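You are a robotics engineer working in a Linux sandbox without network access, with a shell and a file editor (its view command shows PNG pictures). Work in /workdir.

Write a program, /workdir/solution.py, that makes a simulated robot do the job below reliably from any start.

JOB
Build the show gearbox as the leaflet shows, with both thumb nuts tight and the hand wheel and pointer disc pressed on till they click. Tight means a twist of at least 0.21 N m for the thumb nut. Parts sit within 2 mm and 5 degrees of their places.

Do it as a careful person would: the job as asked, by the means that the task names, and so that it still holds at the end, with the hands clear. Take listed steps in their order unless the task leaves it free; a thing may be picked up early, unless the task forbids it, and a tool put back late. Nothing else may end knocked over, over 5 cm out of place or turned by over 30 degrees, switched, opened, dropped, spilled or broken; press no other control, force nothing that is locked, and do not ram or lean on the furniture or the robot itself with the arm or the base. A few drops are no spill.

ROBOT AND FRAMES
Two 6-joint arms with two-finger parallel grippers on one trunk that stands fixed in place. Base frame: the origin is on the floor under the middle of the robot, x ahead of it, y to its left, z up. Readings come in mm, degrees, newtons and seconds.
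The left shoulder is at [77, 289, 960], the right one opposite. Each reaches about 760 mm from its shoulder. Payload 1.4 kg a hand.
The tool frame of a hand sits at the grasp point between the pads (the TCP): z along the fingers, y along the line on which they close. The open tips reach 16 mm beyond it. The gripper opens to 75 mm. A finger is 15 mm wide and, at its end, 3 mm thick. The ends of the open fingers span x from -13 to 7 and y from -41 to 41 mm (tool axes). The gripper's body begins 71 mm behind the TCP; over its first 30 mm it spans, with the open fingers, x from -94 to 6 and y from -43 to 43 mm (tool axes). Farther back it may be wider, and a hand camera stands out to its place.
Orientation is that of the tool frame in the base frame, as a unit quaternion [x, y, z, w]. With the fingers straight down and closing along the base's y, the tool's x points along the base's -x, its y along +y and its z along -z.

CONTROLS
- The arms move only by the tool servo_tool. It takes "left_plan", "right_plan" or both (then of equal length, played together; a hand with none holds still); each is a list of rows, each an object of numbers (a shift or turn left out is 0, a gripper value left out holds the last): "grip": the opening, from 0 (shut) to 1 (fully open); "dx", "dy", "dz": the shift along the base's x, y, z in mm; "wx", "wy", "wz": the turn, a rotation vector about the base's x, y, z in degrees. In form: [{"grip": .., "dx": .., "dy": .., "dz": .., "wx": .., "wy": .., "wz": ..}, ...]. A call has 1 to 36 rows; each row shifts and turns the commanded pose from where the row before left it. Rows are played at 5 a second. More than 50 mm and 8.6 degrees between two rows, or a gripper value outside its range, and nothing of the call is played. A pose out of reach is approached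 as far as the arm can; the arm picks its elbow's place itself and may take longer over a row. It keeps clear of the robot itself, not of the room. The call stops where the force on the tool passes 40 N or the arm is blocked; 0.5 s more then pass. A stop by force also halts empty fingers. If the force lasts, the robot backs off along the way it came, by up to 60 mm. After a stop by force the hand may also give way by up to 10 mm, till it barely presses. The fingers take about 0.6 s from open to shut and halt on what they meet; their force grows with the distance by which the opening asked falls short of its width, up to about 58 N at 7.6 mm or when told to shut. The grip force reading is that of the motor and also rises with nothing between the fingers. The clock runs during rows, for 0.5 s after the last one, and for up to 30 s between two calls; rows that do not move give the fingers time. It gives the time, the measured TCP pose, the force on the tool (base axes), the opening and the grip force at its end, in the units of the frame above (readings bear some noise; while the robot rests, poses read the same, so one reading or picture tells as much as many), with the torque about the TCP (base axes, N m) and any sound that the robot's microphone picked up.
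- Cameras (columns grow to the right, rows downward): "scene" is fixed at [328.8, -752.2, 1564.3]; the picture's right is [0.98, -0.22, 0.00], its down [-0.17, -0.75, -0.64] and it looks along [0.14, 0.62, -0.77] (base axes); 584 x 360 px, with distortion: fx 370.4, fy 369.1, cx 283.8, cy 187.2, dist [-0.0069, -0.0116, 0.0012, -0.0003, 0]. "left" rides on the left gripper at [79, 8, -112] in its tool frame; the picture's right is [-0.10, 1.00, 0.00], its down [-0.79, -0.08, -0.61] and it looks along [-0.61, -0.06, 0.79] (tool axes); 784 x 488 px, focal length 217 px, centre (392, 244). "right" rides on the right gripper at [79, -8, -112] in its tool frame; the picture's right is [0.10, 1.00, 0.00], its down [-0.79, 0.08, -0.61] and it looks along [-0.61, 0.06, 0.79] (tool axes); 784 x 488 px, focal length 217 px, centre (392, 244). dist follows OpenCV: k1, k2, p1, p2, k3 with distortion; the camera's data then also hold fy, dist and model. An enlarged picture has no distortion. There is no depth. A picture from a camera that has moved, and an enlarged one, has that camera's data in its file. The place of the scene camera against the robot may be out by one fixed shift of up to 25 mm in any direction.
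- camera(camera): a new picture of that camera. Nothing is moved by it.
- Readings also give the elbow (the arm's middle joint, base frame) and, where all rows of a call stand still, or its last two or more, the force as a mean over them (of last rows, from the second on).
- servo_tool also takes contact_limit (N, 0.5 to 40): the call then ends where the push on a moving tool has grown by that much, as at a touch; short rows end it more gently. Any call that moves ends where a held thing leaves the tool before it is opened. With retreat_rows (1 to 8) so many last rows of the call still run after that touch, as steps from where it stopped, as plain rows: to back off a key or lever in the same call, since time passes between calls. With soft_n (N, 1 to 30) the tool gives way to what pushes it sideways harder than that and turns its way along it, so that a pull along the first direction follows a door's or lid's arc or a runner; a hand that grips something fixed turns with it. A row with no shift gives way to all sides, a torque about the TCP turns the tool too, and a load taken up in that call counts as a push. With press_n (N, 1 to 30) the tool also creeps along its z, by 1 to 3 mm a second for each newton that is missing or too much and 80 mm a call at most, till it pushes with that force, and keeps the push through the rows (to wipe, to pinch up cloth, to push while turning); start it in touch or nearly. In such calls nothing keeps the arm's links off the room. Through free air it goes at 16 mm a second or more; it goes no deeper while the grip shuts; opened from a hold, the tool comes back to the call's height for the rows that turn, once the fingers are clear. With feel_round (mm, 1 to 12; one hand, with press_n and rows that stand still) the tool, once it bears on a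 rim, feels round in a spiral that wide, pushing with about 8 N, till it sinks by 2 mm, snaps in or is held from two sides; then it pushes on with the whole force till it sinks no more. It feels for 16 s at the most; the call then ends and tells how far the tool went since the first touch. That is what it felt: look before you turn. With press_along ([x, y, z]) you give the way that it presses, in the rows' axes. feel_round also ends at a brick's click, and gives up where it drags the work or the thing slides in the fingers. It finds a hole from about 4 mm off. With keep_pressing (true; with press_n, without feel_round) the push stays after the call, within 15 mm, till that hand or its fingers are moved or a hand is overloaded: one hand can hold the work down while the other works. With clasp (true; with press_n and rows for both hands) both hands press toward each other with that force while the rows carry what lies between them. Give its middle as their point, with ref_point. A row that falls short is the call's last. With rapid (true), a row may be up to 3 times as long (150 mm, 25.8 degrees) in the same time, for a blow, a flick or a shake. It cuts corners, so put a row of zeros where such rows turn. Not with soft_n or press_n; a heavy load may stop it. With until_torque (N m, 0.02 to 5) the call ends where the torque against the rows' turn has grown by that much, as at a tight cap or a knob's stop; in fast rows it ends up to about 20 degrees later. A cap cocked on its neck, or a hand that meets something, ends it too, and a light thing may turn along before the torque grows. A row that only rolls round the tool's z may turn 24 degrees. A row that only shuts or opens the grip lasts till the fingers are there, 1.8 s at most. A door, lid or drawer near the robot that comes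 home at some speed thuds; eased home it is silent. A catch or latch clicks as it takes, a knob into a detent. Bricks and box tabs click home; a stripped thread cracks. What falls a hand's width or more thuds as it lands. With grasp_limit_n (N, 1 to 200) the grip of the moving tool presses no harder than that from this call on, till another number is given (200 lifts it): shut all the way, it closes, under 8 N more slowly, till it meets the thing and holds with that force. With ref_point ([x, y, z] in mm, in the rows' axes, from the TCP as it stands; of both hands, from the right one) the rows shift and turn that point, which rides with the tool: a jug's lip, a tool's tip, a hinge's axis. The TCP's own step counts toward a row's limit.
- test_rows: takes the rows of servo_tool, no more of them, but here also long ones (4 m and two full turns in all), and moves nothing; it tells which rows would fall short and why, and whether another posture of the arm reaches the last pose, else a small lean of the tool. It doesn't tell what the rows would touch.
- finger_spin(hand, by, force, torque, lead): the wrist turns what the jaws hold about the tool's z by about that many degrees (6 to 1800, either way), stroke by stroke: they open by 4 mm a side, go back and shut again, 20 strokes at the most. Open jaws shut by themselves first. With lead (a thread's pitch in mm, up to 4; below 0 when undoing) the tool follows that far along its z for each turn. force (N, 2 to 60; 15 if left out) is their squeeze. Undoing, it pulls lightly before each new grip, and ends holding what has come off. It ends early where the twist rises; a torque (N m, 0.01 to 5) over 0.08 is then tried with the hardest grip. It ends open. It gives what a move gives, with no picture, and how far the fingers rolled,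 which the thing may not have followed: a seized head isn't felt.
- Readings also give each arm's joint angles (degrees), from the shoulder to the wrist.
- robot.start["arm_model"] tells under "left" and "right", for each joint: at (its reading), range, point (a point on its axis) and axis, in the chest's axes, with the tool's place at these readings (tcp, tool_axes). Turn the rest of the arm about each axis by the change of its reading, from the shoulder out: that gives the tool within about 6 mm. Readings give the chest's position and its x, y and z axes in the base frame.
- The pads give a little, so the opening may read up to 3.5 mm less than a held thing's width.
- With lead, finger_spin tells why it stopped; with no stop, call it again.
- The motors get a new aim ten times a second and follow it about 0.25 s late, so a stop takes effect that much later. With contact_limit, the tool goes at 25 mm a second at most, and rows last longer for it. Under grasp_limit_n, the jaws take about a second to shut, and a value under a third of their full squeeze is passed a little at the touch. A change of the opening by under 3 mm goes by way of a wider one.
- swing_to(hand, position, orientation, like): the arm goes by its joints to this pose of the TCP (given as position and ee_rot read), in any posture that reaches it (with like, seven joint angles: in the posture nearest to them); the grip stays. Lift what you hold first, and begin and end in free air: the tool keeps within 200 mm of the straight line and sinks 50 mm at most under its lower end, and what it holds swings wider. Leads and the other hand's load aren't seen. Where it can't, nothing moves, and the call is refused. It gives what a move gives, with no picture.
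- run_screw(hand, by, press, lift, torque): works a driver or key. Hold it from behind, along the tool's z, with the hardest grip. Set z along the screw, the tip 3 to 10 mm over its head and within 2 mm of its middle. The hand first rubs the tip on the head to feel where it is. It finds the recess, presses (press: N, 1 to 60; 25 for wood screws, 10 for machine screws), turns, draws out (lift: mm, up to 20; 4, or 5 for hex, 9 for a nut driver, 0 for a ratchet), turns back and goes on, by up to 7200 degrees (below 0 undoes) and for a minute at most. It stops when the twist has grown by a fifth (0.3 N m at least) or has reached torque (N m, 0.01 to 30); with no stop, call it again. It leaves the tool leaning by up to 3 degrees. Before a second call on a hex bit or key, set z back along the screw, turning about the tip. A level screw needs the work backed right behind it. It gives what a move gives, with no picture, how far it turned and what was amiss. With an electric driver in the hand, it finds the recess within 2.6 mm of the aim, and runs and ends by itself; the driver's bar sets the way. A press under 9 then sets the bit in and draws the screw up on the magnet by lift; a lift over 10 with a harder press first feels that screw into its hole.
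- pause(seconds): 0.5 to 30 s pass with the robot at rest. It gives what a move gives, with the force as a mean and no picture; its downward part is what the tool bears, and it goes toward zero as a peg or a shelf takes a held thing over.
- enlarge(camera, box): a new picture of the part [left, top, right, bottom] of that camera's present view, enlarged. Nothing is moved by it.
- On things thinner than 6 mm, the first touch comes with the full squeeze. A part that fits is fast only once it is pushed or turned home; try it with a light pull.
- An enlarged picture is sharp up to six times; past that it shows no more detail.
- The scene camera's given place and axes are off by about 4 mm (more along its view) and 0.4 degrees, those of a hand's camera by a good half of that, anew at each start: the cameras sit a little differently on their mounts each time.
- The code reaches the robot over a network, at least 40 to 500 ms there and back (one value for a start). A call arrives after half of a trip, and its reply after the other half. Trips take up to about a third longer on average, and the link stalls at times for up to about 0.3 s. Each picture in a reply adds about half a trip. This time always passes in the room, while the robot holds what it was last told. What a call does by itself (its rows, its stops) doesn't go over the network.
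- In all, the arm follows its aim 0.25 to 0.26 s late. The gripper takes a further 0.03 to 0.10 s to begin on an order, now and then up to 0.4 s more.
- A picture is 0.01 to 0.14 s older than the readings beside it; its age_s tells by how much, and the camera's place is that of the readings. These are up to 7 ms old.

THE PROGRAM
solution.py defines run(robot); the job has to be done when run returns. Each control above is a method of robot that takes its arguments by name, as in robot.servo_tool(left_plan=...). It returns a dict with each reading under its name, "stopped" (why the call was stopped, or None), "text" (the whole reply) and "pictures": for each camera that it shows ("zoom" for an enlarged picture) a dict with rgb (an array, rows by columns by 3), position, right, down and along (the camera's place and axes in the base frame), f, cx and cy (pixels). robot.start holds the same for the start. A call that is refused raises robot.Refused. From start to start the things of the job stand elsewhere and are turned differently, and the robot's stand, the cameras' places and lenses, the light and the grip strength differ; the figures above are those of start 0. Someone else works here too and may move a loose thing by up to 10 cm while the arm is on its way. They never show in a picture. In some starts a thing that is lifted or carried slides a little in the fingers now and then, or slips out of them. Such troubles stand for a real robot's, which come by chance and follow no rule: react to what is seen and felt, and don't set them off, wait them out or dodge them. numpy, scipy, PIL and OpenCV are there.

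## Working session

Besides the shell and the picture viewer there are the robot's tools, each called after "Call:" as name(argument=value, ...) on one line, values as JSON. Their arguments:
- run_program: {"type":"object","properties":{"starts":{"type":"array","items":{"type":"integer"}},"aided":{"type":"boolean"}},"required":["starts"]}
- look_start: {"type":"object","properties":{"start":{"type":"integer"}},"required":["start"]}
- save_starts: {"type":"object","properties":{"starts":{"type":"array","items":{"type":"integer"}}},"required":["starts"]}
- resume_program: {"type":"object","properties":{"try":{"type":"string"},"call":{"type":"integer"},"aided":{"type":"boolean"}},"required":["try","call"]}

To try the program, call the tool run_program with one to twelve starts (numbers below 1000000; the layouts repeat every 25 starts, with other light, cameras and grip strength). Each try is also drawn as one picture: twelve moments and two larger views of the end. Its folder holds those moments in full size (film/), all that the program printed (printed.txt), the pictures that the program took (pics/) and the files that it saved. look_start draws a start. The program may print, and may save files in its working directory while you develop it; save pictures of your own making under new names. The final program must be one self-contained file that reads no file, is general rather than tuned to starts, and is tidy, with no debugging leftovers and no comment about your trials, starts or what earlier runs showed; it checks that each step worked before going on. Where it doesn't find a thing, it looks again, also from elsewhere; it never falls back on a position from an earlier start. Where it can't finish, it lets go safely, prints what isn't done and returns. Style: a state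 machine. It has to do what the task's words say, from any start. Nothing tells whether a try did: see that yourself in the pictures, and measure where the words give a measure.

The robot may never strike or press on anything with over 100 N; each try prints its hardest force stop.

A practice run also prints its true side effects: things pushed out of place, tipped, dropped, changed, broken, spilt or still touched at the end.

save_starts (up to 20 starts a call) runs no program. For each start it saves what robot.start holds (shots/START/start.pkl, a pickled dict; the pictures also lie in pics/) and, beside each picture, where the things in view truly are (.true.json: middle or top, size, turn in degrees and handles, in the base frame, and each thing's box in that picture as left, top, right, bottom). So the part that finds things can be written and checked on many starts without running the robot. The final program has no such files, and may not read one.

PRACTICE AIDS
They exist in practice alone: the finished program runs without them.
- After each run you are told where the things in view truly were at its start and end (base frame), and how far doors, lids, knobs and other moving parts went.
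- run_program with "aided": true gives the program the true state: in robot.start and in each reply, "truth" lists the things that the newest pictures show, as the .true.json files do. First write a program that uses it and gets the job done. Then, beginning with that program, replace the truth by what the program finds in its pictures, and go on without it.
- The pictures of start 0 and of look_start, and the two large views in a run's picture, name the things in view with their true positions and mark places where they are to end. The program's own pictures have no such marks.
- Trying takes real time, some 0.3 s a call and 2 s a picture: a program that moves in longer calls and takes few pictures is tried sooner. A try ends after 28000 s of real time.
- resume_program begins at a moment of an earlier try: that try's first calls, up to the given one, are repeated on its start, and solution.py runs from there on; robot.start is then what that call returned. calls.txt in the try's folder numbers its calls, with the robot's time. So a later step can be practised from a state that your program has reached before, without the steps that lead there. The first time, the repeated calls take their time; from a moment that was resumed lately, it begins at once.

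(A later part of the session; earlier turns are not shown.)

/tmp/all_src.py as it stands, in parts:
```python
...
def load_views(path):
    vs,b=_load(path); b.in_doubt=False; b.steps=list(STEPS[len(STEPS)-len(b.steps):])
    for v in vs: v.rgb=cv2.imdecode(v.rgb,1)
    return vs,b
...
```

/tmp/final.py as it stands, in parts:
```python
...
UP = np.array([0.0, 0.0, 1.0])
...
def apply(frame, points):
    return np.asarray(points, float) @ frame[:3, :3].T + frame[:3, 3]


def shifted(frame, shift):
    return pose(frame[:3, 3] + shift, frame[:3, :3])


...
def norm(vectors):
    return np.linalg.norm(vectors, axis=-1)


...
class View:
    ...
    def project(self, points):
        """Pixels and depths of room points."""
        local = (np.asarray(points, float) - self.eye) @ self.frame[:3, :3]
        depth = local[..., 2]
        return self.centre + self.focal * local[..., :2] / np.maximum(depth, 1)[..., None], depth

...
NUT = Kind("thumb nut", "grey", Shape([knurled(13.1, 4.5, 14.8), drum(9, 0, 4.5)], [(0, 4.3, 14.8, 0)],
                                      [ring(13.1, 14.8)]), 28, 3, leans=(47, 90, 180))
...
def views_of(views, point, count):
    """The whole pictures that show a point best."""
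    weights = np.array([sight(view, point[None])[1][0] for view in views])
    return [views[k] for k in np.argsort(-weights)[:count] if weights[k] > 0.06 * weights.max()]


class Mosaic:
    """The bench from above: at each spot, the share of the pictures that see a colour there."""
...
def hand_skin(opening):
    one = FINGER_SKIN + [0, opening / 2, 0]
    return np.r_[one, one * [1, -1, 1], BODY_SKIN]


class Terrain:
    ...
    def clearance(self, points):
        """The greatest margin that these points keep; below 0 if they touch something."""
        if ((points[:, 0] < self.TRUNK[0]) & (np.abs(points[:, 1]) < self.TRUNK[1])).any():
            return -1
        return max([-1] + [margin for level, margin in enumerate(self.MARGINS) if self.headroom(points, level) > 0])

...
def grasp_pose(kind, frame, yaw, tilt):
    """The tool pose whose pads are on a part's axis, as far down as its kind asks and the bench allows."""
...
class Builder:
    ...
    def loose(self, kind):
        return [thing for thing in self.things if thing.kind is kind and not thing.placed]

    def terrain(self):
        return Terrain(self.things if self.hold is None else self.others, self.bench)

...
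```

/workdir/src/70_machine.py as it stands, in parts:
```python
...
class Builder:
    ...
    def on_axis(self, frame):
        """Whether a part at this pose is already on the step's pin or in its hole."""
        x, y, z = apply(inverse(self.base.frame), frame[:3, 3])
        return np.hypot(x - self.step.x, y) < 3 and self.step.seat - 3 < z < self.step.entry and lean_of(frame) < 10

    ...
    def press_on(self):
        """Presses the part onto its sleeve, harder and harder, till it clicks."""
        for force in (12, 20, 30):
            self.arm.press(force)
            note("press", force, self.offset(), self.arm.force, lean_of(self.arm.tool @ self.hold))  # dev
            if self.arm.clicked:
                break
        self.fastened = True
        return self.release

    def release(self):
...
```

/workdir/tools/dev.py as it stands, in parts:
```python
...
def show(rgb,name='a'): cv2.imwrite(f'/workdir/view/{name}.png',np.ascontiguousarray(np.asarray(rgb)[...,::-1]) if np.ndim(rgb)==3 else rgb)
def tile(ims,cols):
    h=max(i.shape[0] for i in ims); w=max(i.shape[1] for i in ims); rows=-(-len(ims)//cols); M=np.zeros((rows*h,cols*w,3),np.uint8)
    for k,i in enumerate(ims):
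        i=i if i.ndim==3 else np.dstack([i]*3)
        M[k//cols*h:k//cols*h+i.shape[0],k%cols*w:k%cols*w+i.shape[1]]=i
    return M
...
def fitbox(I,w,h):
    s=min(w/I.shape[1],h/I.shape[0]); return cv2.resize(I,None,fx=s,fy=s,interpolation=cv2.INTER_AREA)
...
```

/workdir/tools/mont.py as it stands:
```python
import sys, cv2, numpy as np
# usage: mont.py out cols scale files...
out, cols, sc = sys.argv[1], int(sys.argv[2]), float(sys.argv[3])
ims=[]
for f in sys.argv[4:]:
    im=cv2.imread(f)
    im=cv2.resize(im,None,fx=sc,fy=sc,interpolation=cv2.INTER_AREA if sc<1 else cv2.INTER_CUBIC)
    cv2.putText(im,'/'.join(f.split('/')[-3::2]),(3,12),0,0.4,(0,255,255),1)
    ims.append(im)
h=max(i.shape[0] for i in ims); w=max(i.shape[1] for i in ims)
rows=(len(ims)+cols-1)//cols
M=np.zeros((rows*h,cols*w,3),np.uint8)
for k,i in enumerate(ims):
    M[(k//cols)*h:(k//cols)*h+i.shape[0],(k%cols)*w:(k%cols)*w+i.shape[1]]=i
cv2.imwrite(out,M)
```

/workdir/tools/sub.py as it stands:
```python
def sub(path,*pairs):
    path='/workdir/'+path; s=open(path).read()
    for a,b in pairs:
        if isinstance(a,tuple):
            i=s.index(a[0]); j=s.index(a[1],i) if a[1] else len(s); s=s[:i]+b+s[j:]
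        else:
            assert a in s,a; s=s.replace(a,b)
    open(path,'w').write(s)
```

View /workdir/runs/026_start132/film.png

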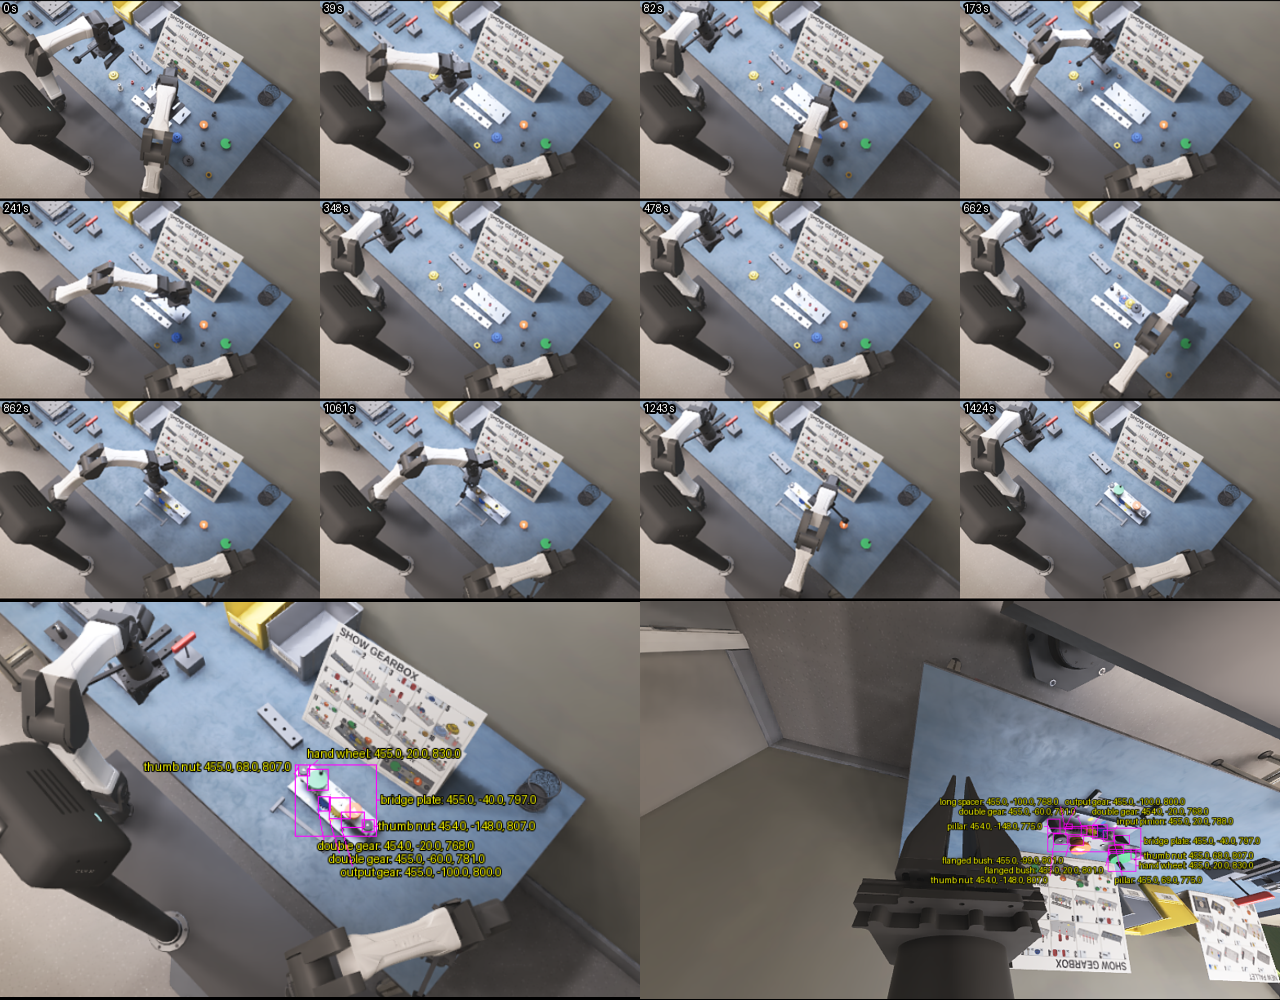

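```bash
cd /workdir && cat tools/dev.py | head -60; cat tools/restock.py; ls runs/026_start132/*.pkl | grep sv
```

```text
"""offline helpers: exec(open('/workdir/tools/dev.py').read())"""
import pickle, glob, os, sys, types, time, json
_src=''.join(open(f).read()+'\n\n' for f in sorted(glob.glob('/workdir/src/*.py')))
_src+=open('/workdir/tools/devrun.py').read()+'\nnote=print\n'
open('/tmp/all_src.py','w').write(_src)
exec(compile(_src,'/tmp/all_src.py','exec'))
np.set_printoptions(precision=2,suppress=True,linewidth=200)
def read_log(run,pics=True):
    out=[]; f=open(f'/workdir/runs/{run}/log.pkl','rb')
    while True:
        try: out.append(pickle.load(f))
        except Exception: break
    files=sorted([f for f in glob.glob(f'/workdir/runs/{run}/pics/*.png') if not os.path.basename(f).startswith('000_')],key=lambda f:int(os.path.basename(f).split('_')[0]))
    for n,k,r in out:
        for c,p in r.get('pictures',{}).items():
            if n=='start': p['rgb']=cv2.imdecode(np.frombuffer(p['rgb'],np.uint8),1)
            elif files:
                p['file']=files.pop(0)
                if pics: p['rgb']=cv2.imread(p['file'])[...,::-1]
    return out
def survey_views(run):
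    log=read_log(run); robot=types.SimpleNamespace(start=log[0][2]); arms=[Arm(robot,s) for s in ('left','right')]; V=[]; truth={}
    for n,k,r in log:
        for t in r.get('truth',[]): truth[(t['name'],tuple(t['centre']))]=t
        for a in arms:
            if 'left_position' in r: a.update(r)
            if a.side in r['pictures'] or (n=='enlarge' and k['camera']==a.side):
                v=View(r['pictures'].get(a.side) or r['pictures']['zoom']); v.arm,v.joints,v.play,v.opening=a,a.joints,a.play,a.opening; v.frame=a.camera_frame(v,a.errors); V.append(v)
    return arms,V,list(truth.values())
def show(rgb,name='a'): cv2.imwrite(f'/workdir/view/{name}.png',np.ascontiguousarray(np.asarray(rgb)[...,::-1]) if np.ndim(rgb)==3 else rgb)
def tile(ims,cols):
    h=max(i.shape[0] for i in ims); w=max(i.shape[1] for i in ims); rows=-(-len(ims)//cols); M=np.zeros((rows*h,cols*w,3),np.uint8)
    for k,i in enumerate(ims):
        i=i if i.ndim==3 else np.dstack([i]*3)
        M[k//cols*h:k//cols*h+i.shape[0],k%cols*w:k%cols*w+i.shape[1]]=i
    return M
def overlay(view,items,k=1,others=(),crop=None):
    I=cv2.resize(view.rgb,None,fx=k,fy=k,interpolation=cv2.INTER_CUBIC); allp=[]
    for n,(shape,frame) in enumerate(items):
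        c=Contour(view,shape,frame,others,most=900); px=c.drawn(frame)[0]; allp.append(px)
        for p in px: cv2.circle(I,tuple(int(round(((a+.5)*k-.5)*16)) for a in p),12,[(255,0,255),(0,255,0),(255,255,0),(0,255,255)][n%4],-1,cv2.LINE_AA,4)
    if crop is not None and len(allp[0]):
        p=allp[0]*k; lo=np.maximum(p.min(0)-crop,0).astype(int); hi=(p.max(0)+crop).astype(int); I=I[lo[1]:hi[1],lo[0]:hi[0]]
    return np.ascontiguousarray(I[::-1,::-1])
def fitbox(I,w,h):
    s=min(w/I.shape[1],h/I.shape[0]); return cv2.resize(I,None,fx=s,fy=s,interpolation=cv2.INTER_AREA)
KINDS={k.name:k for k in list(globals().values()) if isinstance(k,Kind)}
def load_det(s):
    arms,A,truth,T=pickle.load(open(f'/workdir/cache/det{s}.pkl','rb')); return arms,A,truth,[Thing(KINDS[n],f) for n,f in T]
def pic_views(run,b,first=0,count=24):
    """whole hand-camera views from the pics folder, with the builder's calibration"""
    fs=sorted([f for f in glob.glob(f'/workdir/runs/{run}/pics/*.png') if not os.path.basename(f).startswith('000_') and 'zoom' not in f],key=lambda f:int(os.path.basename(f).split('_')[0]))[first:first+count]; V=[]
    for f in fs:
        p=json.load(open(f[:-4]+'.json')); p['rgb']=cv2.imread(f)[...,::-1]; a=b.arms['right' in os.path.basename(f)]; v=View(p)
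        v.arm,v.joints,v.play,v.opening=a,a.solve(v.read@inverse(a.read_mount)),np.zeros(6),75.; v.frame=a.camera_frame(v,a.errors); V.append(v)
    return V
def layout_runs():
    R={}
    for f in sorted(glob.glob('/workdir/runs/0[12]*/ck0.pkl')):
        r=f.split('/')[-2]
"""restock.py RUN/svNNNN ... : redo take_stock for the step's kind and plan"""
exec(open('/workdir/tools/dev.py').read())
C=[]
def note(*a):
    if a[0]=='  candidate': C.append(f'{a[2].round()} {a[3]:.0f} {a[4]:.2f};')
for arg in sys.argv[1:]:
    run,sv=arg.split('/'); C.clear(); vs,b=load_views(f'runs/{run}/{sv}.pkl')
    for a in b.arms: a.bench_colour=bench_colour([v for v in vs if v.arm is a])
    if not hasattr(b,'bench'): b.bench=_load(f'cache/b{run}.pkl').bench
    old=b.loose(b.step.kind)
    b.things=[t for t in b.things if t not in old]; t0=time.time(); b.take_stock(vs)
    print(arg,b.step.kind.name,'old',*[t.middle.round() for t in old],'new',*[f'{t.middle.round()} {lean_of(t.frame):.0f}' for t in b.loose(b.step.kind)],'|',*C[:3],f'{time.time()-t0:.0f}s',end=' ')
    if b.loose(b.step.kind): p,_=b.best_plan(); print('cost',round(p.cost,1),p.to_seat,end='')
    print(flush=True)
runs/026_start132/sv0060.pkl
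runs/026_start132/sv0246.pkl
```

```bash
cd /workdir && python3 tools/mont.py view/a.png 2 1 runs/026_start132/sk0568_hover.jpg runs/026_start132/sk0576_hover.jpg runs/026_start132/film/07_662s.png runs/026_start132/film/05_348s.png; python3 -c "
from PIL import Image; print(Image.open('/workdir/view/a.png').size)"
```

```text
(1568, 976)
```

```bash
cd /workdir && export OMP_NUM_THREADS=1 && cat > /tmp/t.py <<'EOF'
exec(open('/workdir/tools/dev.py').read())
vs,b=load_views('runs/026_start132/sv0246.pkl')
p=np.array([610,299,747.])
V=views_of(vs,p,4)
nut=min(b.loose(NUT),key=lambda t:norm(t.middle-p))
tool=grasp_pose(NUT,nut.frame,0,20)
I=[]
for v in V[:2]:
    im=v.rgb.copy()
    px=v.project(apply(shifted(tool,12*UP),hand_skin(40))[::9])[0]
    for q in px: cv2.circle(im,tuple(np.int32(q)),0,(255,0,255),-1)
    I.append(np.ascontiguousarray(im[::-1,::-1]))
T=b.terrain()
m=cv2.applyColorMap(T.maps[0],cv2.COLORMAP_JET)[...,::-1].copy()
for q in apply(tool,hand_skin(40))[::9]: cv2.circle(m,tuple(np.int32(q[:2]-Mosaic.CORNER)[::-1].tolist()),0,(255,255,255),-1)
I.append(fitbox(np.ascontiguousarray(m[::-1,::-1]),784,488))
I.append(cv2.imread('runs/026_start132/sk0568_hover.jpg')[...,::-1])
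show(tile(I,2))
P=apply(tool,hand_skin(40)); print(P.min(0),P.max(0),T.clearance(P))
EOF
python3 /tmp/t.py
```

```text
[474.82 250.76 742.77] [675.23 346.76 886.91] 5
```

View /workdir/view/a.png

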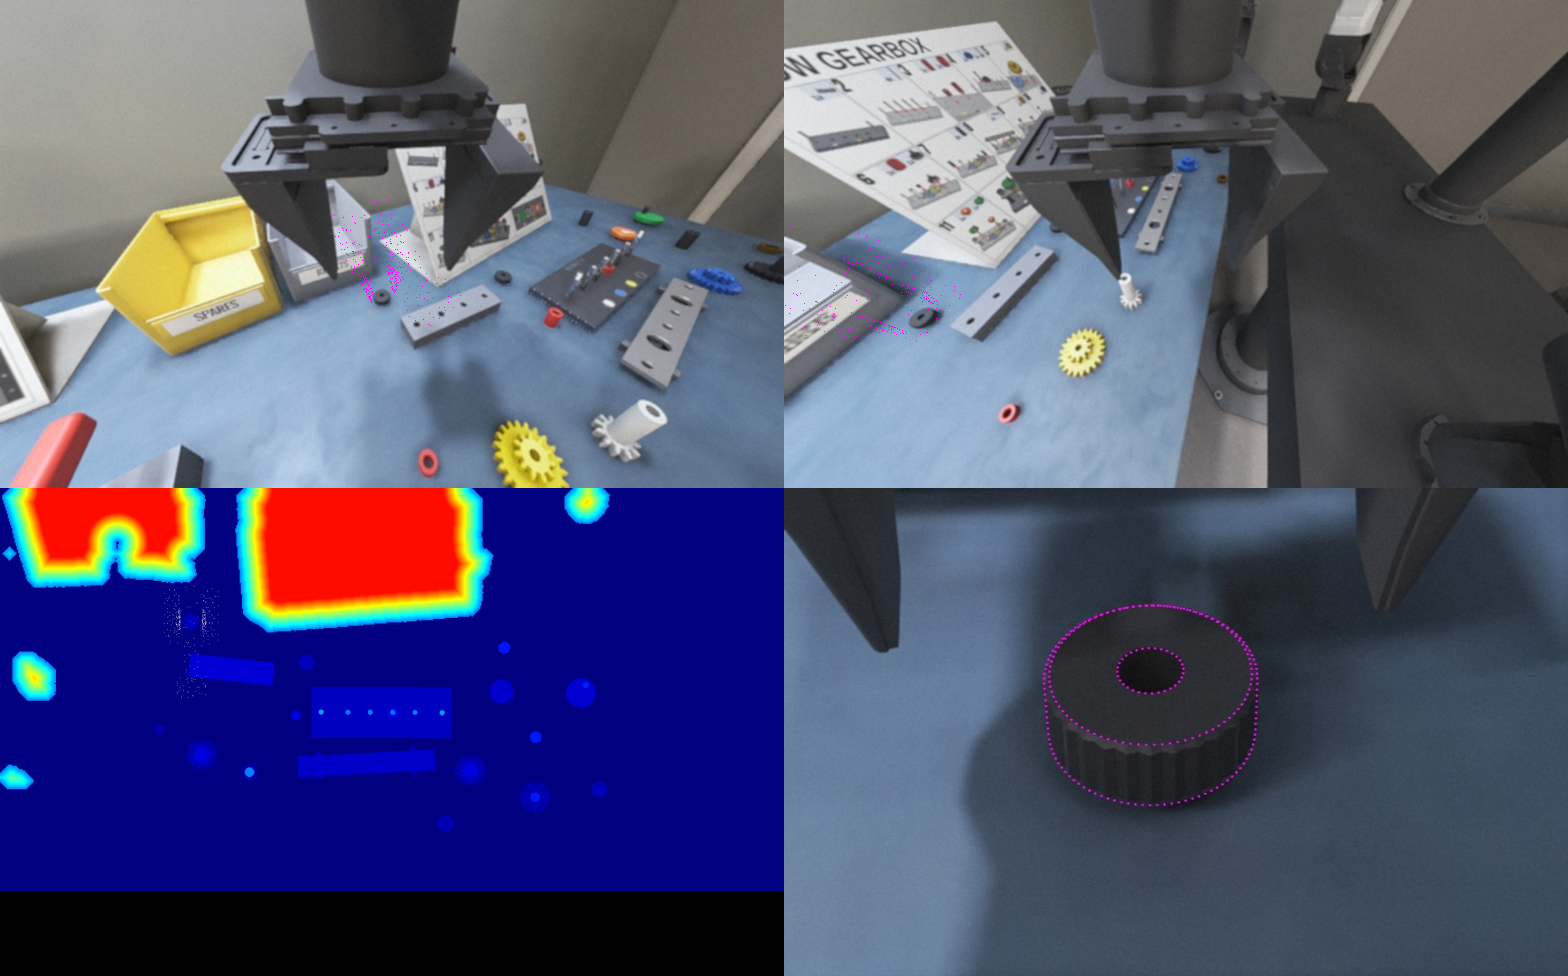

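```bash
cd /workdir && tools/final.sh /tmp/final.py && sed -n 1,152p /tmp/final.py
```

```text
undefined set()
unused {'__lt__', '__init__', '_'} set()
1949 lines
"""Builds the show gearbox with two soft arms and their hand cameras.

The arms first survey the bench and calibrate themselves from the pictures. A state
machine then takes the leaflet's steps in order: look, grasp, carry, align, seat, check.
Lengths are in mm, angles in degrees unless noted, and poses are 4 x 4 matrices.
"""
import functools
import itertools
import re
from dataclasses import dataclass, replace

import cv2
import numpy as np
from scipy import ndimage
from scipy.linalg import block_diag
from scipy.spatial import ConvexHull
from scipy.spatial.transform import Rotation

# ---------------------------------------------------------------- geometry

UP = np.array([0.0, 0.0, 1.0])
BENCH = 740.0


def pose(position=(0, 0, 0), rotation=np.eye(3)):
    out = np.eye(4)
    out[:3, :3] = rotation
    out[:3, 3] = position
    return out


def turn(vector):
    """Rotation matrix of a rotation vector in degrees."""
    return cv2.Rodrigues(np.radians(np.asarray(vector, float)))[0]


def turn_of(rotation):
    return Rotation.from_matrix(rotation[..., :3, :3]).as_rotvec(degrees=True)


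def inverse(frame):
    return np.linalg.inv(frame)


def apply(frame, points):
    return np.asarray(points, float) @ frame[:3, :3].T + frame[:3, 3]


def shifted(frame, shift):
    return pose(frame[:3, 3] + shift, frame[:3, :3])


def nudged(frame, step):
    """The frame shifted by step[:3] and turned about its own origin by step[3:]."""
    return pose(frame[:3, 3] + step[:3], turn(step[3:]) @ frame[:3, :3])


def difference(goal, frame):
    """The step that nudges frame to goal."""
    return np.r_[goal[:3, 3] - frame[:3, 3], turn_of(goal[:3, :3] @ frame[:3, :3].T)]


def turn_about(point, vector):
    rotation = turn(vector)
    return pose(point - rotation @ point, rotation)


def norm(vectors):
    return np.linalg.norm(vectors, axis=-1)


def unit(vectors):
    return vectors / np.maximum(norm(vectors), 1e-9)[..., None]


def skew(vectors):
    return np.cross(np.eye(3), vectors[..., None, :])


def wrap(angle, period=360.0):
    return (angle + period / 2) % period - period / 2


def heading(vector):
    return np.degrees(np.arctan2(vector[1], vector[0]))


def lean_of(frame):
    return np.degrees(np.arccos(np.clip(frame[2, 2], -1, 1)))


def turn_between(start, end):
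    """The shortest rotation vector that takes one direction to another."""
    axis = np.cross(start, end)
    return unit(axis) * np.degrees(np.arctan2(norm(axis), start @ end))


def hand_rotation(yaw, tilt):
    """Fingers down, closing level, then tilted to point outward along the heading yaw."""
    return turn([0, 0, yaw]) @ turn([0, -tilt, 0]) @ np.diag([-1.0, 1.0, -1.0])


def hand_angles(tool):
    """The yaw and tilt of a hand whose fingers close about level."""
    return heading(tool[:3, 1]) - 90, np.degrees(np.arctan2(-tool[2, 0], -tool[2, 2]))


class View:
    """A picture with its pinhole model; frame is the camera's pose in the room."""

    def __init__(self, picture):
        self.rgb = np.ascontiguousarray(picture["rgb"], np.uint8)
        axes = np.c_[picture["right"], picture["down"], picture["along"]]
        self.read = pose(picture["position"], Rotation.from_matrix(axes).as_matrix())
        self.frame = self.read
        self.focal = float(picture["f"])
        self.centre = np.array([picture["cx"], picture["cy"]]) - 0.5
        self.size = np.array(self.rgb.shape[1::-1])
        self.arm = self.joints = self.play = self.opening = self.read_mount = None
        self.cache = {}

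    @property
    def eye(self):
        return self.frame[:3, 3]

    @property
    def tool(self):
        return self.frame @ inverse(self.arm.mount())

    def project(self, points):
        """Pixels and depths of room points."""
        local = (np.asarray(points, float) - self.eye) @ self.frame[:3, :3]
        depth = local[..., 2]
        return self.centre + self.focal * local[..., :2] / np.maximum(depth, 1)[..., None], depth

    def shows(self, pixels, depth, margin=1.0):
        return (depth > 15) & ((pixels >= margin) & (pixels <= self.size - 1 - margin)).all(-1)

    def rays(self, pixels):
        flat = (np.asarray(pixels, float) - self.centre) / self.focal
        return np.concatenate([flat, np.ones(flat.shape[:-1] + (1,))], -1) @ self.frame[:3, :3].T


def sample(image, pixels):
    """Bilinear values of an image at an array of pixel positions of any shape."""
    count, width = pixels.size // 2, 1024
    grid = np.zeros((-(-max(count, 1) // width) * width, 2), np.float32)
    grid[:count] = np.clip(pixels.reshape(-1, 2), -10, 10000)
    values = cv2.remap(image, grid.reshape(-1, width, 2), None, cv2.INTER_LINEAR,
                       borderMode=cv2.BORDER_REPLICATE)
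    return values.reshape((-1,) + image.shape[2:])[:count].reshape(pixels.shape[:-1] + image.shape[2:])
```

```bash
cd /workdir && grep -v '# dev$' src/30_calibrate.py; cat src/40_shape.py
```

```text
# ---------------------------------------------------------------- self-calibration

HAND_OUTLINE = np.array([[x, side * y, z] for side in (-1, 1) for x, y, z in
                         ((12, 46, 22), (14, 72, -62), (14, 60, -100), (-5, 40, -135))], float)


def hand_mask(view):
    """True where a whole hand-camera picture may show the hand itself."""
    mask = np.zeros(view.rgb.shape[:2], np.uint8)
    pixels = view.project(apply(view.tool, HAND_OUTLINE))[0]
    cv2.fillConvexPoly(mask, cv2.convexHull(pixels.astype(np.int32)), 1)
    return mask > 0


def feature_tracks(views):
    """Spots seen in several views, as arrays of view index, track index and ideal image point."""
    sift = cv2.SIFT_create(1800, contrastThreshold=0.02, enable_precise_upscale=True)
    spots, codes = [], []
    for view in views:
        grey = cv2.cvtColor(smoothed(view), cv2.COLOR_RGB2GRAY).astype(np.uint8)
        found, code = sift.detectAndCompute(grey, (~hand_mask(view)).astype(np.uint8))
        spots.append((np.array([key.pt for key in found]) - view.centre) / view.focal)
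        codes.append(np.sqrt(code / code.sum(1, keepdims=True)))
    parent = {}

    def root(node):
        while parent.setdefault(node, node) != node:
            parent[node] = parent[parent[node]]
            node = parent[node]
        return node

    for a, b in itertools.combinations(range(len(views)), 2):
        if views[a].frame[:3, 2] @ views[b].frame[:3, 2] < 0.4:
            continue
        gap = 1 - codes[a] @ codes[b].T
        own = np.arange(len(gap))
        best, least, mutual = gap.argmin(1), gap.min(1), gap.argmin(0)
        gap[own, best] = 1
        good = own[(mutual[best] == own) & (least < 0.6 * gap.min(1))]
        if len(good) < 14:
            continue
        agree = cv2.findEssentialMat(spots[a][good], spots[b][best[good]], np.eye(3), cv2.RANSAC, 0.999,
                                     0.7 / views[a].focal)[1]
        if agree is not None and agree.sum() >= max(12, 0.4 * len(good)):
            for k in good[agree.ravel() > 0]:
                parent[root((a, k))] = root((b, best[k]))
    tracks = {}
    for node in list(parent):
        tracks.setdefault(root(node), []).append(node)
    tracks = [track for track in tracks.values() if len(track) == len({view for view, _ in track})]
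    return (np.array([view for track in tracks for view, _ in track], int),
            np.array([k for k, track in enumerate(tracks) for _ in track], int),
            np.array([spots[view][k] for track in tracks for view, k in track]))


def pose_doubt(view):
    """Covariance of a hand camera's pose about the calibrated model: mostly play in the joints."""
    by_joint = view.arm.jacobian(view.joints, view.read[:3, 3]) * (0.015 + 0.6 * JOINT_PLAY)
    return by_joint @ by_joint.T + np.diag([0.15] * 3 + [0.02] * 3) ** 2


def summed(index, values, count):
    out = np.zeros((count,) + values.shape[1:])
    np.add.at(out, index, values)
    return out


def spot_equations(views, tracks, spots, scale):
    """Normal equations for the views' poses with the spots eliminated, and how to update the spots."""
    in_view, in_track, seen = tracks
    frames = np.array([view.frame for view in views])[in_view]
    arm = spots[in_track] - frames[:, :3, 3]
    local = np.einsum("nji,nj->ni", frames[:, :3, :3], arm)
    depth, focal = np.maximum(local[:, 2:], 20), views[0].focal
    miss = focal * (local[:, :2] / depth - seen)
    weight = (local[:, 2] > 20) / (scale ** 2 + norm(miss) ** 2)
    slope = np.concatenate([np.tile(np.eye(2), (len(seen), 1, 1)), -(local[:, :2] / depth)[..., None]], 2)
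    by_spot = (focal / depth)[..., None] * slope @ frames[:, :3, :3].transpose(0, 2, 1)
    by_view = np.concatenate([-by_spot, np.radians(by_spot @ skew(arm))], 2)
    spot_t, view_t = (weight[:, None, None] * part.transpose(0, 2, 1) for part in (by_spot, by_view))
    damping = np.eye(3) / (0.2 * norm(spots - views[0].eye) + 50)[:, None, None] ** 2
    spot_inverse = np.linalg.inv(summed(in_track, spot_t @ by_spot, len(spots)) + damping)
    spot_pull = summed(in_track, (spot_t @ miss[..., None])[..., 0], len(spots))
    mixed = np.zeros((len(views), 6, len(spots), 3))
    mixed[in_view, :, in_track] = view_t @ by_spot
    mixed = mixed.reshape(-1, len(spots), 3)
    reduced = np.einsum("amj,mjk->amk", mixed, spot_inverse).reshape(len(mixed), -1)
    mixed = mixed.reshape(len(mixed), -1)
    matrix = -reduced @ mixed.T
    for k, block in enumerate(summed(in_view, view_t @ by_view, len(views))):
        matrix[6 * k:6 * k + 6, 6 * k:6 * k + 6] += block
    pull = summed(in_view, (view_t @ miss[..., None])[..., 0], len(views)).ravel() - reduced @ spot_pull.ravel()

    def moved_spots(view_steps):
        return spots - np.einsum("mij,mj->mi", spot_inverse, spot_pull + (view_steps @ mixed).reshape(-1, 3))

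    return matrix, pull, moved_spots


def triangulate(views, tracks):
    in_view, in_track, seen = tracks
    frames = np.array([view.frame for view in views])[in_view]
    rays = unit(np.einsum("nij,nj->ni", frames[:, :3, :3], np.c_[seen, np.ones(len(seen))]))
    across = np.eye(3) - 0.9999 * rays[:, :, None] * rays[:, None, :]
    count = in_track.max() + 1
    pull = summed(in_track, across @ (frames[:, :3, 3] + 800 * rays)[..., None], count)
    return np.linalg.solve(summed(in_track, across, count), pull)[..., 0]


def adjust(arms, views, view_matrix, view_pull):
    """One Gauss-Newton step for the views' poses and the arms' errors; gives the views' steps."""
    poses, each = 6 * len(views), len(ERROR_MEAN)
    matrix = block_diag(view_matrix, np.diag(np.tile(ERROR_SPREAD, len(arms)) ** -2))
    pull = np.concatenate([view_pull] + [(arm.errors - ERROR_MEAN) / ERROR_SPREAD ** 2 for arm in arms])
    for k, view in enumerate(views):
        arm = view.arm
        model = arm.camera_frame(view, arm.errors)
        by_error = [difference(model, arm.camera_frame(view, arm.errors + 0.01 * step)) * 100 for step in np.eye(each)]
        slope = np.r_[np.eye(6), by_error]
        index = np.r_[6 * k + np.arange(6), poses + each * arms.index(arm) + np.arange(each)]
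        weighted = slope @ np.linalg.inv(pose_doubt(view))
        matrix[np.ix_(index, index)] += weighted @ slope.T
        pull[index] += weighted @ difference(view.frame, model)
    step = -np.linalg.solve(matrix, pull)
    for view, part in zip(views, step[:poses].reshape(-1, 6)):
        view.frame = nudged(view.frame, part)
    for arm, part in zip(arms, step[poses:].reshape(-1, each)):
        arm.errors = arm.errors + part
    return step[:poses]


def calibrate_by_spots(arms, views):
    """Bundle adjustment that finds the arms' errors roughly; False if the pictures share too few spots."""
    tracks = feature_tracks(views)
    if len(tracks[0]) < 300:
        return False
    for scale in (20, 8, 3, 1, 0.5):
        spots = triangulate(views, tracks)
        for _ in range(4):
            matrix, pull, moved_spots = spot_equations(views, tracks, spots, scale)
            spots = moved_spots(adjust(arms, views, matrix, pull))
    return True
# ---------------------------------------------------------------- shapes


class Shape:
    """A union of convex solids, each given by its corners.

    Its upward faces may bear marks (loops of points) and bores (x, radius, z, bevel).
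    """

    def __init__(self, solids, bores=(), marks=(), spacing=1.0):
        hulls = [ConvexHull(corners) for corners in solids]
        self.planes = [np.unique(hull.equations.round(4), axis=0) for hull in hulls]
        self.solids, self.corners = solids, np.concatenate(solids)
        self.ball, *self.balls = [(corners.mean(0), norm(corners - corners.mean(0)).max())
                                  for corners in (self.corners, *solids)]
        self.height, self.radius = self.corners[:, 2].max(), norm(self.corners[:, :2]).max()
        self.middle = UP * self.height / 2
        edges = [edge + (k,) for k, hull in enumerate(hulls) for edge in self.edges_of(hull)]
        edges += [edge + (-1,) for bore in bores for edge in self.rims_of(*bore)]
        edges += [(a, b, UP, UP, True, -1) for loop in marks for a, b in zip(loop, np.roll(loop, 1, 0))]
        starts, ends, first, second, sharp, owner = map(np.array, zip(*edges))
        counts = np.maximum(np.round(norm(ends - starts) / spacing), 1).astype(int)
        edge = np.repeat(np.arange(len(edges)), counts)
        along = np.concatenate([(np.arange(count) + 0.5) / count for count in counts])
        points = starts[edge] + along[:, None] * (ends - starts)[edge]
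        bare = np.ones(len(points), bool)
        for k, planes in enumerate(self.planes):
            bare &= np.isin(owner[edge], (k, -1)) | ((points @ planes[:, :3].T + planes[:, 3]).max(1) > 0.02)
        edge, self.points = edge[bare], points[bare]
        self.tangents, self.lengths = unit(ends - starts)[edge], (norm(ends - starts) / counts)[edge]
        self.faces, self.sharp, self.sunk = np.stack([first[edge], second[edge]]), sharp[edge], owner[edge] < 0

    @staticmethod
    def edges_of(hull):
        normals = hull.equations[:, :3]
        for face, (corners, neighbours) in enumerate(zip(hull.simplices, hull.neighbors)):
            for k, other in enumerate(neighbours):
                bend = normals[face] @ normals[other]
                if face < other and bend < 0.9999:
                    yield *hull.points[corners[[k - 1, k - 2]]], normals[face], normals[other], bend < 0.3

    @staticmethod
    def rims_of(x, radius, z, bevel):
        inner, outer = ring(radius, z - bevel, x, count=32), ring(radius + bevel, z, x, count=32)
        for k in range(32):
            wall = unit([x, 0, z - bevel] - (inner[k] + inner[k - 1]) / 2)
            slope = unit(wall + UP) if bevel else UP
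            yield inner[k], inner[k - 1], slope, wall, True
            if bevel:
                yield outer[k], outer[k - 1], UP, slope, True

    def distance(self, points):
        """A lower bound of the points' distances from the shape; below 0 inside it."""
        return np.min([(points @ planes[:, :3].T + planes[:, 3]).max(-1) for planes in self.planes], 0)

    def hides(self, points, eye, margin):
        """Which points the shape, grown by the margin, hides from the eye."""
        hidden, rays = np.zeros(len(points), bool), eye - points
        directions = unit(rays)

        def passes(middle, reach):
            offset = eye - middle
            return offset @ offset - (directions @ offset) ** 2 < (reach + abs(margin)) ** 2

        for planes, ball in zip(self.planes, self.balls) if passes(*self.ball).any() else ():
            near = ~hidden & passes(*ball)
            if near.any():
                outside = points[near] @ planes[:, :3].T + planes[:, 3] - margin
                rate = rays[near] @ planes[:, :3].T + 1e-9
                crossing = -outside / rate
                hidden[near] = (np.where(rate < 0, crossing, 0).max(1, initial=0)
                                < np.where(rate > 0, crossing, 1).min(1, initial=1))
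        return hidden

    def contour(self, eye):
        """Indices of the edge points that show from the eye, given in the shape's own frame."""
        front = ((eye - self.points) * self.faces).sum(-1) > 0
        index = np.flatnonzero((front[0] != front[1]) | (front[0] & self.sharp))
        return index[~self.hides(self.points[index] + 1.5 * self.sunk[index, None] * UP, eye, -0.03)]


def ring(radius, z, x=0.0, y=0.0, count=None):
    angles = np.linspace(0, 2 * np.pi, count or int(24 + 1.5 * radius), endpoint=False)
    return np.c_[x + radius * np.cos(angles), y + radius * np.sin(angles), np.full(len(angles), z)]


def drum(radius, low, high, bevel=0.0, x=0.0):
    levels = [(radius - bevel, low), (radius, low + bevel), (radius, high - bevel), (radius - bevel, high)]
    return np.concatenate([ring(r, z, x, count=int(24 + 1.5 * radius)) for r, z in levels[::1 if bevel else 3]])


def block(xs, ys, zs):
    return np.array(list(itertools.product(xs, ys, zs)), float)


def knurled(radius, low, high):
    return np.concatenate([ring(radius + out, z, count=48) for out, z in
                           ((0, low), (0.7, low + 0.6), (0.7, high - 0.6), (0, high))])


def gear(teeth, low, high):
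    """The root disc and the bevelled teeth of a module 2.5 gear, with a tooth along x."""
    pitch = 1.25 * teeth
    flank = ((pitch - 3.5, 2.2), (pitch, 1.78), (pitch + 2.2, 0.7))
    tooth = np.array([(r, side * half * narrow, z) for r, half in flank for side in (-1, 1)
                      for narrow, z in ((0.3, low), (1, low + 0.9), (1, high - 0.9), (0.3, high))])
    return [drum(pitch - 3.1, low, high)] + [tooth @ turn([0, 0, 360 * k / teeth]) for k in range(teeth)]


def skin(corners, spacing):
    """Points spread over the surface of a convex solid."""
    hull, points = ConvexHull(corners), []
    for a, b, c in hull.points[hull.simplices]:
        count = int(max(norm(b - a), norm(c - a), norm(c - b)) / spacing * 1.5) + 1
        points += [a + (i * (b - a) + j * (c - a)) / count for i in range(count + 1) for j in range(count + 1 - i)]
    points = np.r_[hull.points, points]
    return points[np.unique(np.round(points / spacing), axis=0, return_index=True)[1]]
```

```bash
cd /workdir && cat > /tmp/e.py <<'EOF'
exec(open('/workdir/tools/sub.py').read())
sub('src/70_machine.py',
('''        """Presses the part onto its sleeve, harder and harder, till it clicks."""
''','''        """Presses the part on, harder and harder, till it clicks; one gripped anew on its sleeve may be home already."""
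'''.replace('Presses the part on, harder and harder, till it clicks; one gripped anew on its sleeve may be home already.','Presses harder and harder till the part clicks; one gripped anew on its sleeve may be home already.')),
('''        self.fastened = True
        return self.release
''','''        self.fastened = self.arm.clicked or self.on_axis(self.plan.source)
        return self.release
'''))
EOF
python3 /tmp/e.py; tools/final.sh && python3 -c "import solution" && grep -n -E "open\(|pickle|note\(|sketch|dev\b|import os|import time" solution.py; grep -n "#" solution.py | grep -v -- "-----" | cut -c1-150; md5sum solution.py; cp solution.py cache/final_027.py
```

```text
undefined set()
unused {'__lt__', '__init__', '_'} set()
1949 lines
161:JOINT_LAG = np.array([0.10, 0.32, 0.20, 0.18, 0.14, 0.14])  # by which friction keeps a joint behind its command
162:LEAST_ELBOW = 28.0  # the readings of a straighter arm can't be trusted
163:# What calibration finds for an arm: joint offsets, sag of joints 2 to 5 in degrees per N m,
164:# shift and turn of the arm's foot, and turn of the camera on its mount.
195:    # Kinematics.
250:    # Readings against truth.
299:    # Moves and pictures.
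665:# Cross-sections of a finger: z and the range of x in the tool frame, and the range outward from its pad.
689:    width: float = 0.0   # across the grip
690:    tips: float = 0.0    # height down to which the fingertips reach
691:    spins: tuple = ()    # (step, count) of the turns that tell how it is turned; none if it is round
692:    leans: tuple = ()    # leans of its axis at which it rests when it has fallen over
693:    raised: float = 0.0  # height of the stand on which it is laid out
755:    seat: float   # height of its foot when it is home
756:    entry: float  # height of its foot when it first meets its hole or pin
865:    support: float = 0.0   # the share of the shape's edges that the pictures bear out
866:    evidence: float = 0.0  # the same, counting for more where more edges show
940:SEEN = 0.45  # the share of a part's edges that pictures have to bear out
958:# Ranges of hue, saturation and brightness, in pictures balanced so that the bench has its usual tint.
967:# Glare makes the bench look grey and steel mirrors its blue, so several lines are drawn between the two.
1150:        # A standing shaft mirrors the bench, so that only its top shows.
1290:    if tilt > 60:  # at the very end of the reach, the very ends of the fingers hold
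1412:# Poses of the left hand from which the bench is surveyed: x, y, z, heading and tilt. The right hand mirrors them.
1419:PECKS = ((0, 0, 0), (0, 0, 0), (1.1, 0, 4), (-0.55, 0.95, -4), (-0.55, -0.95, 0))  # x, y and a gear's spin
1420:TIGHT = 0.35       # N m beyond the wrist's own friction
1421:MOST_SETBACKS = 8  # in one step
1470:    # Going places.
1506:    # Finding the parts.
1592:    # Picking a part up.
1732:    # Putting it in.
1903:    # Putting things aside, and the end.
f16b4867d28d398a9e58713086918a47  solution.py
```

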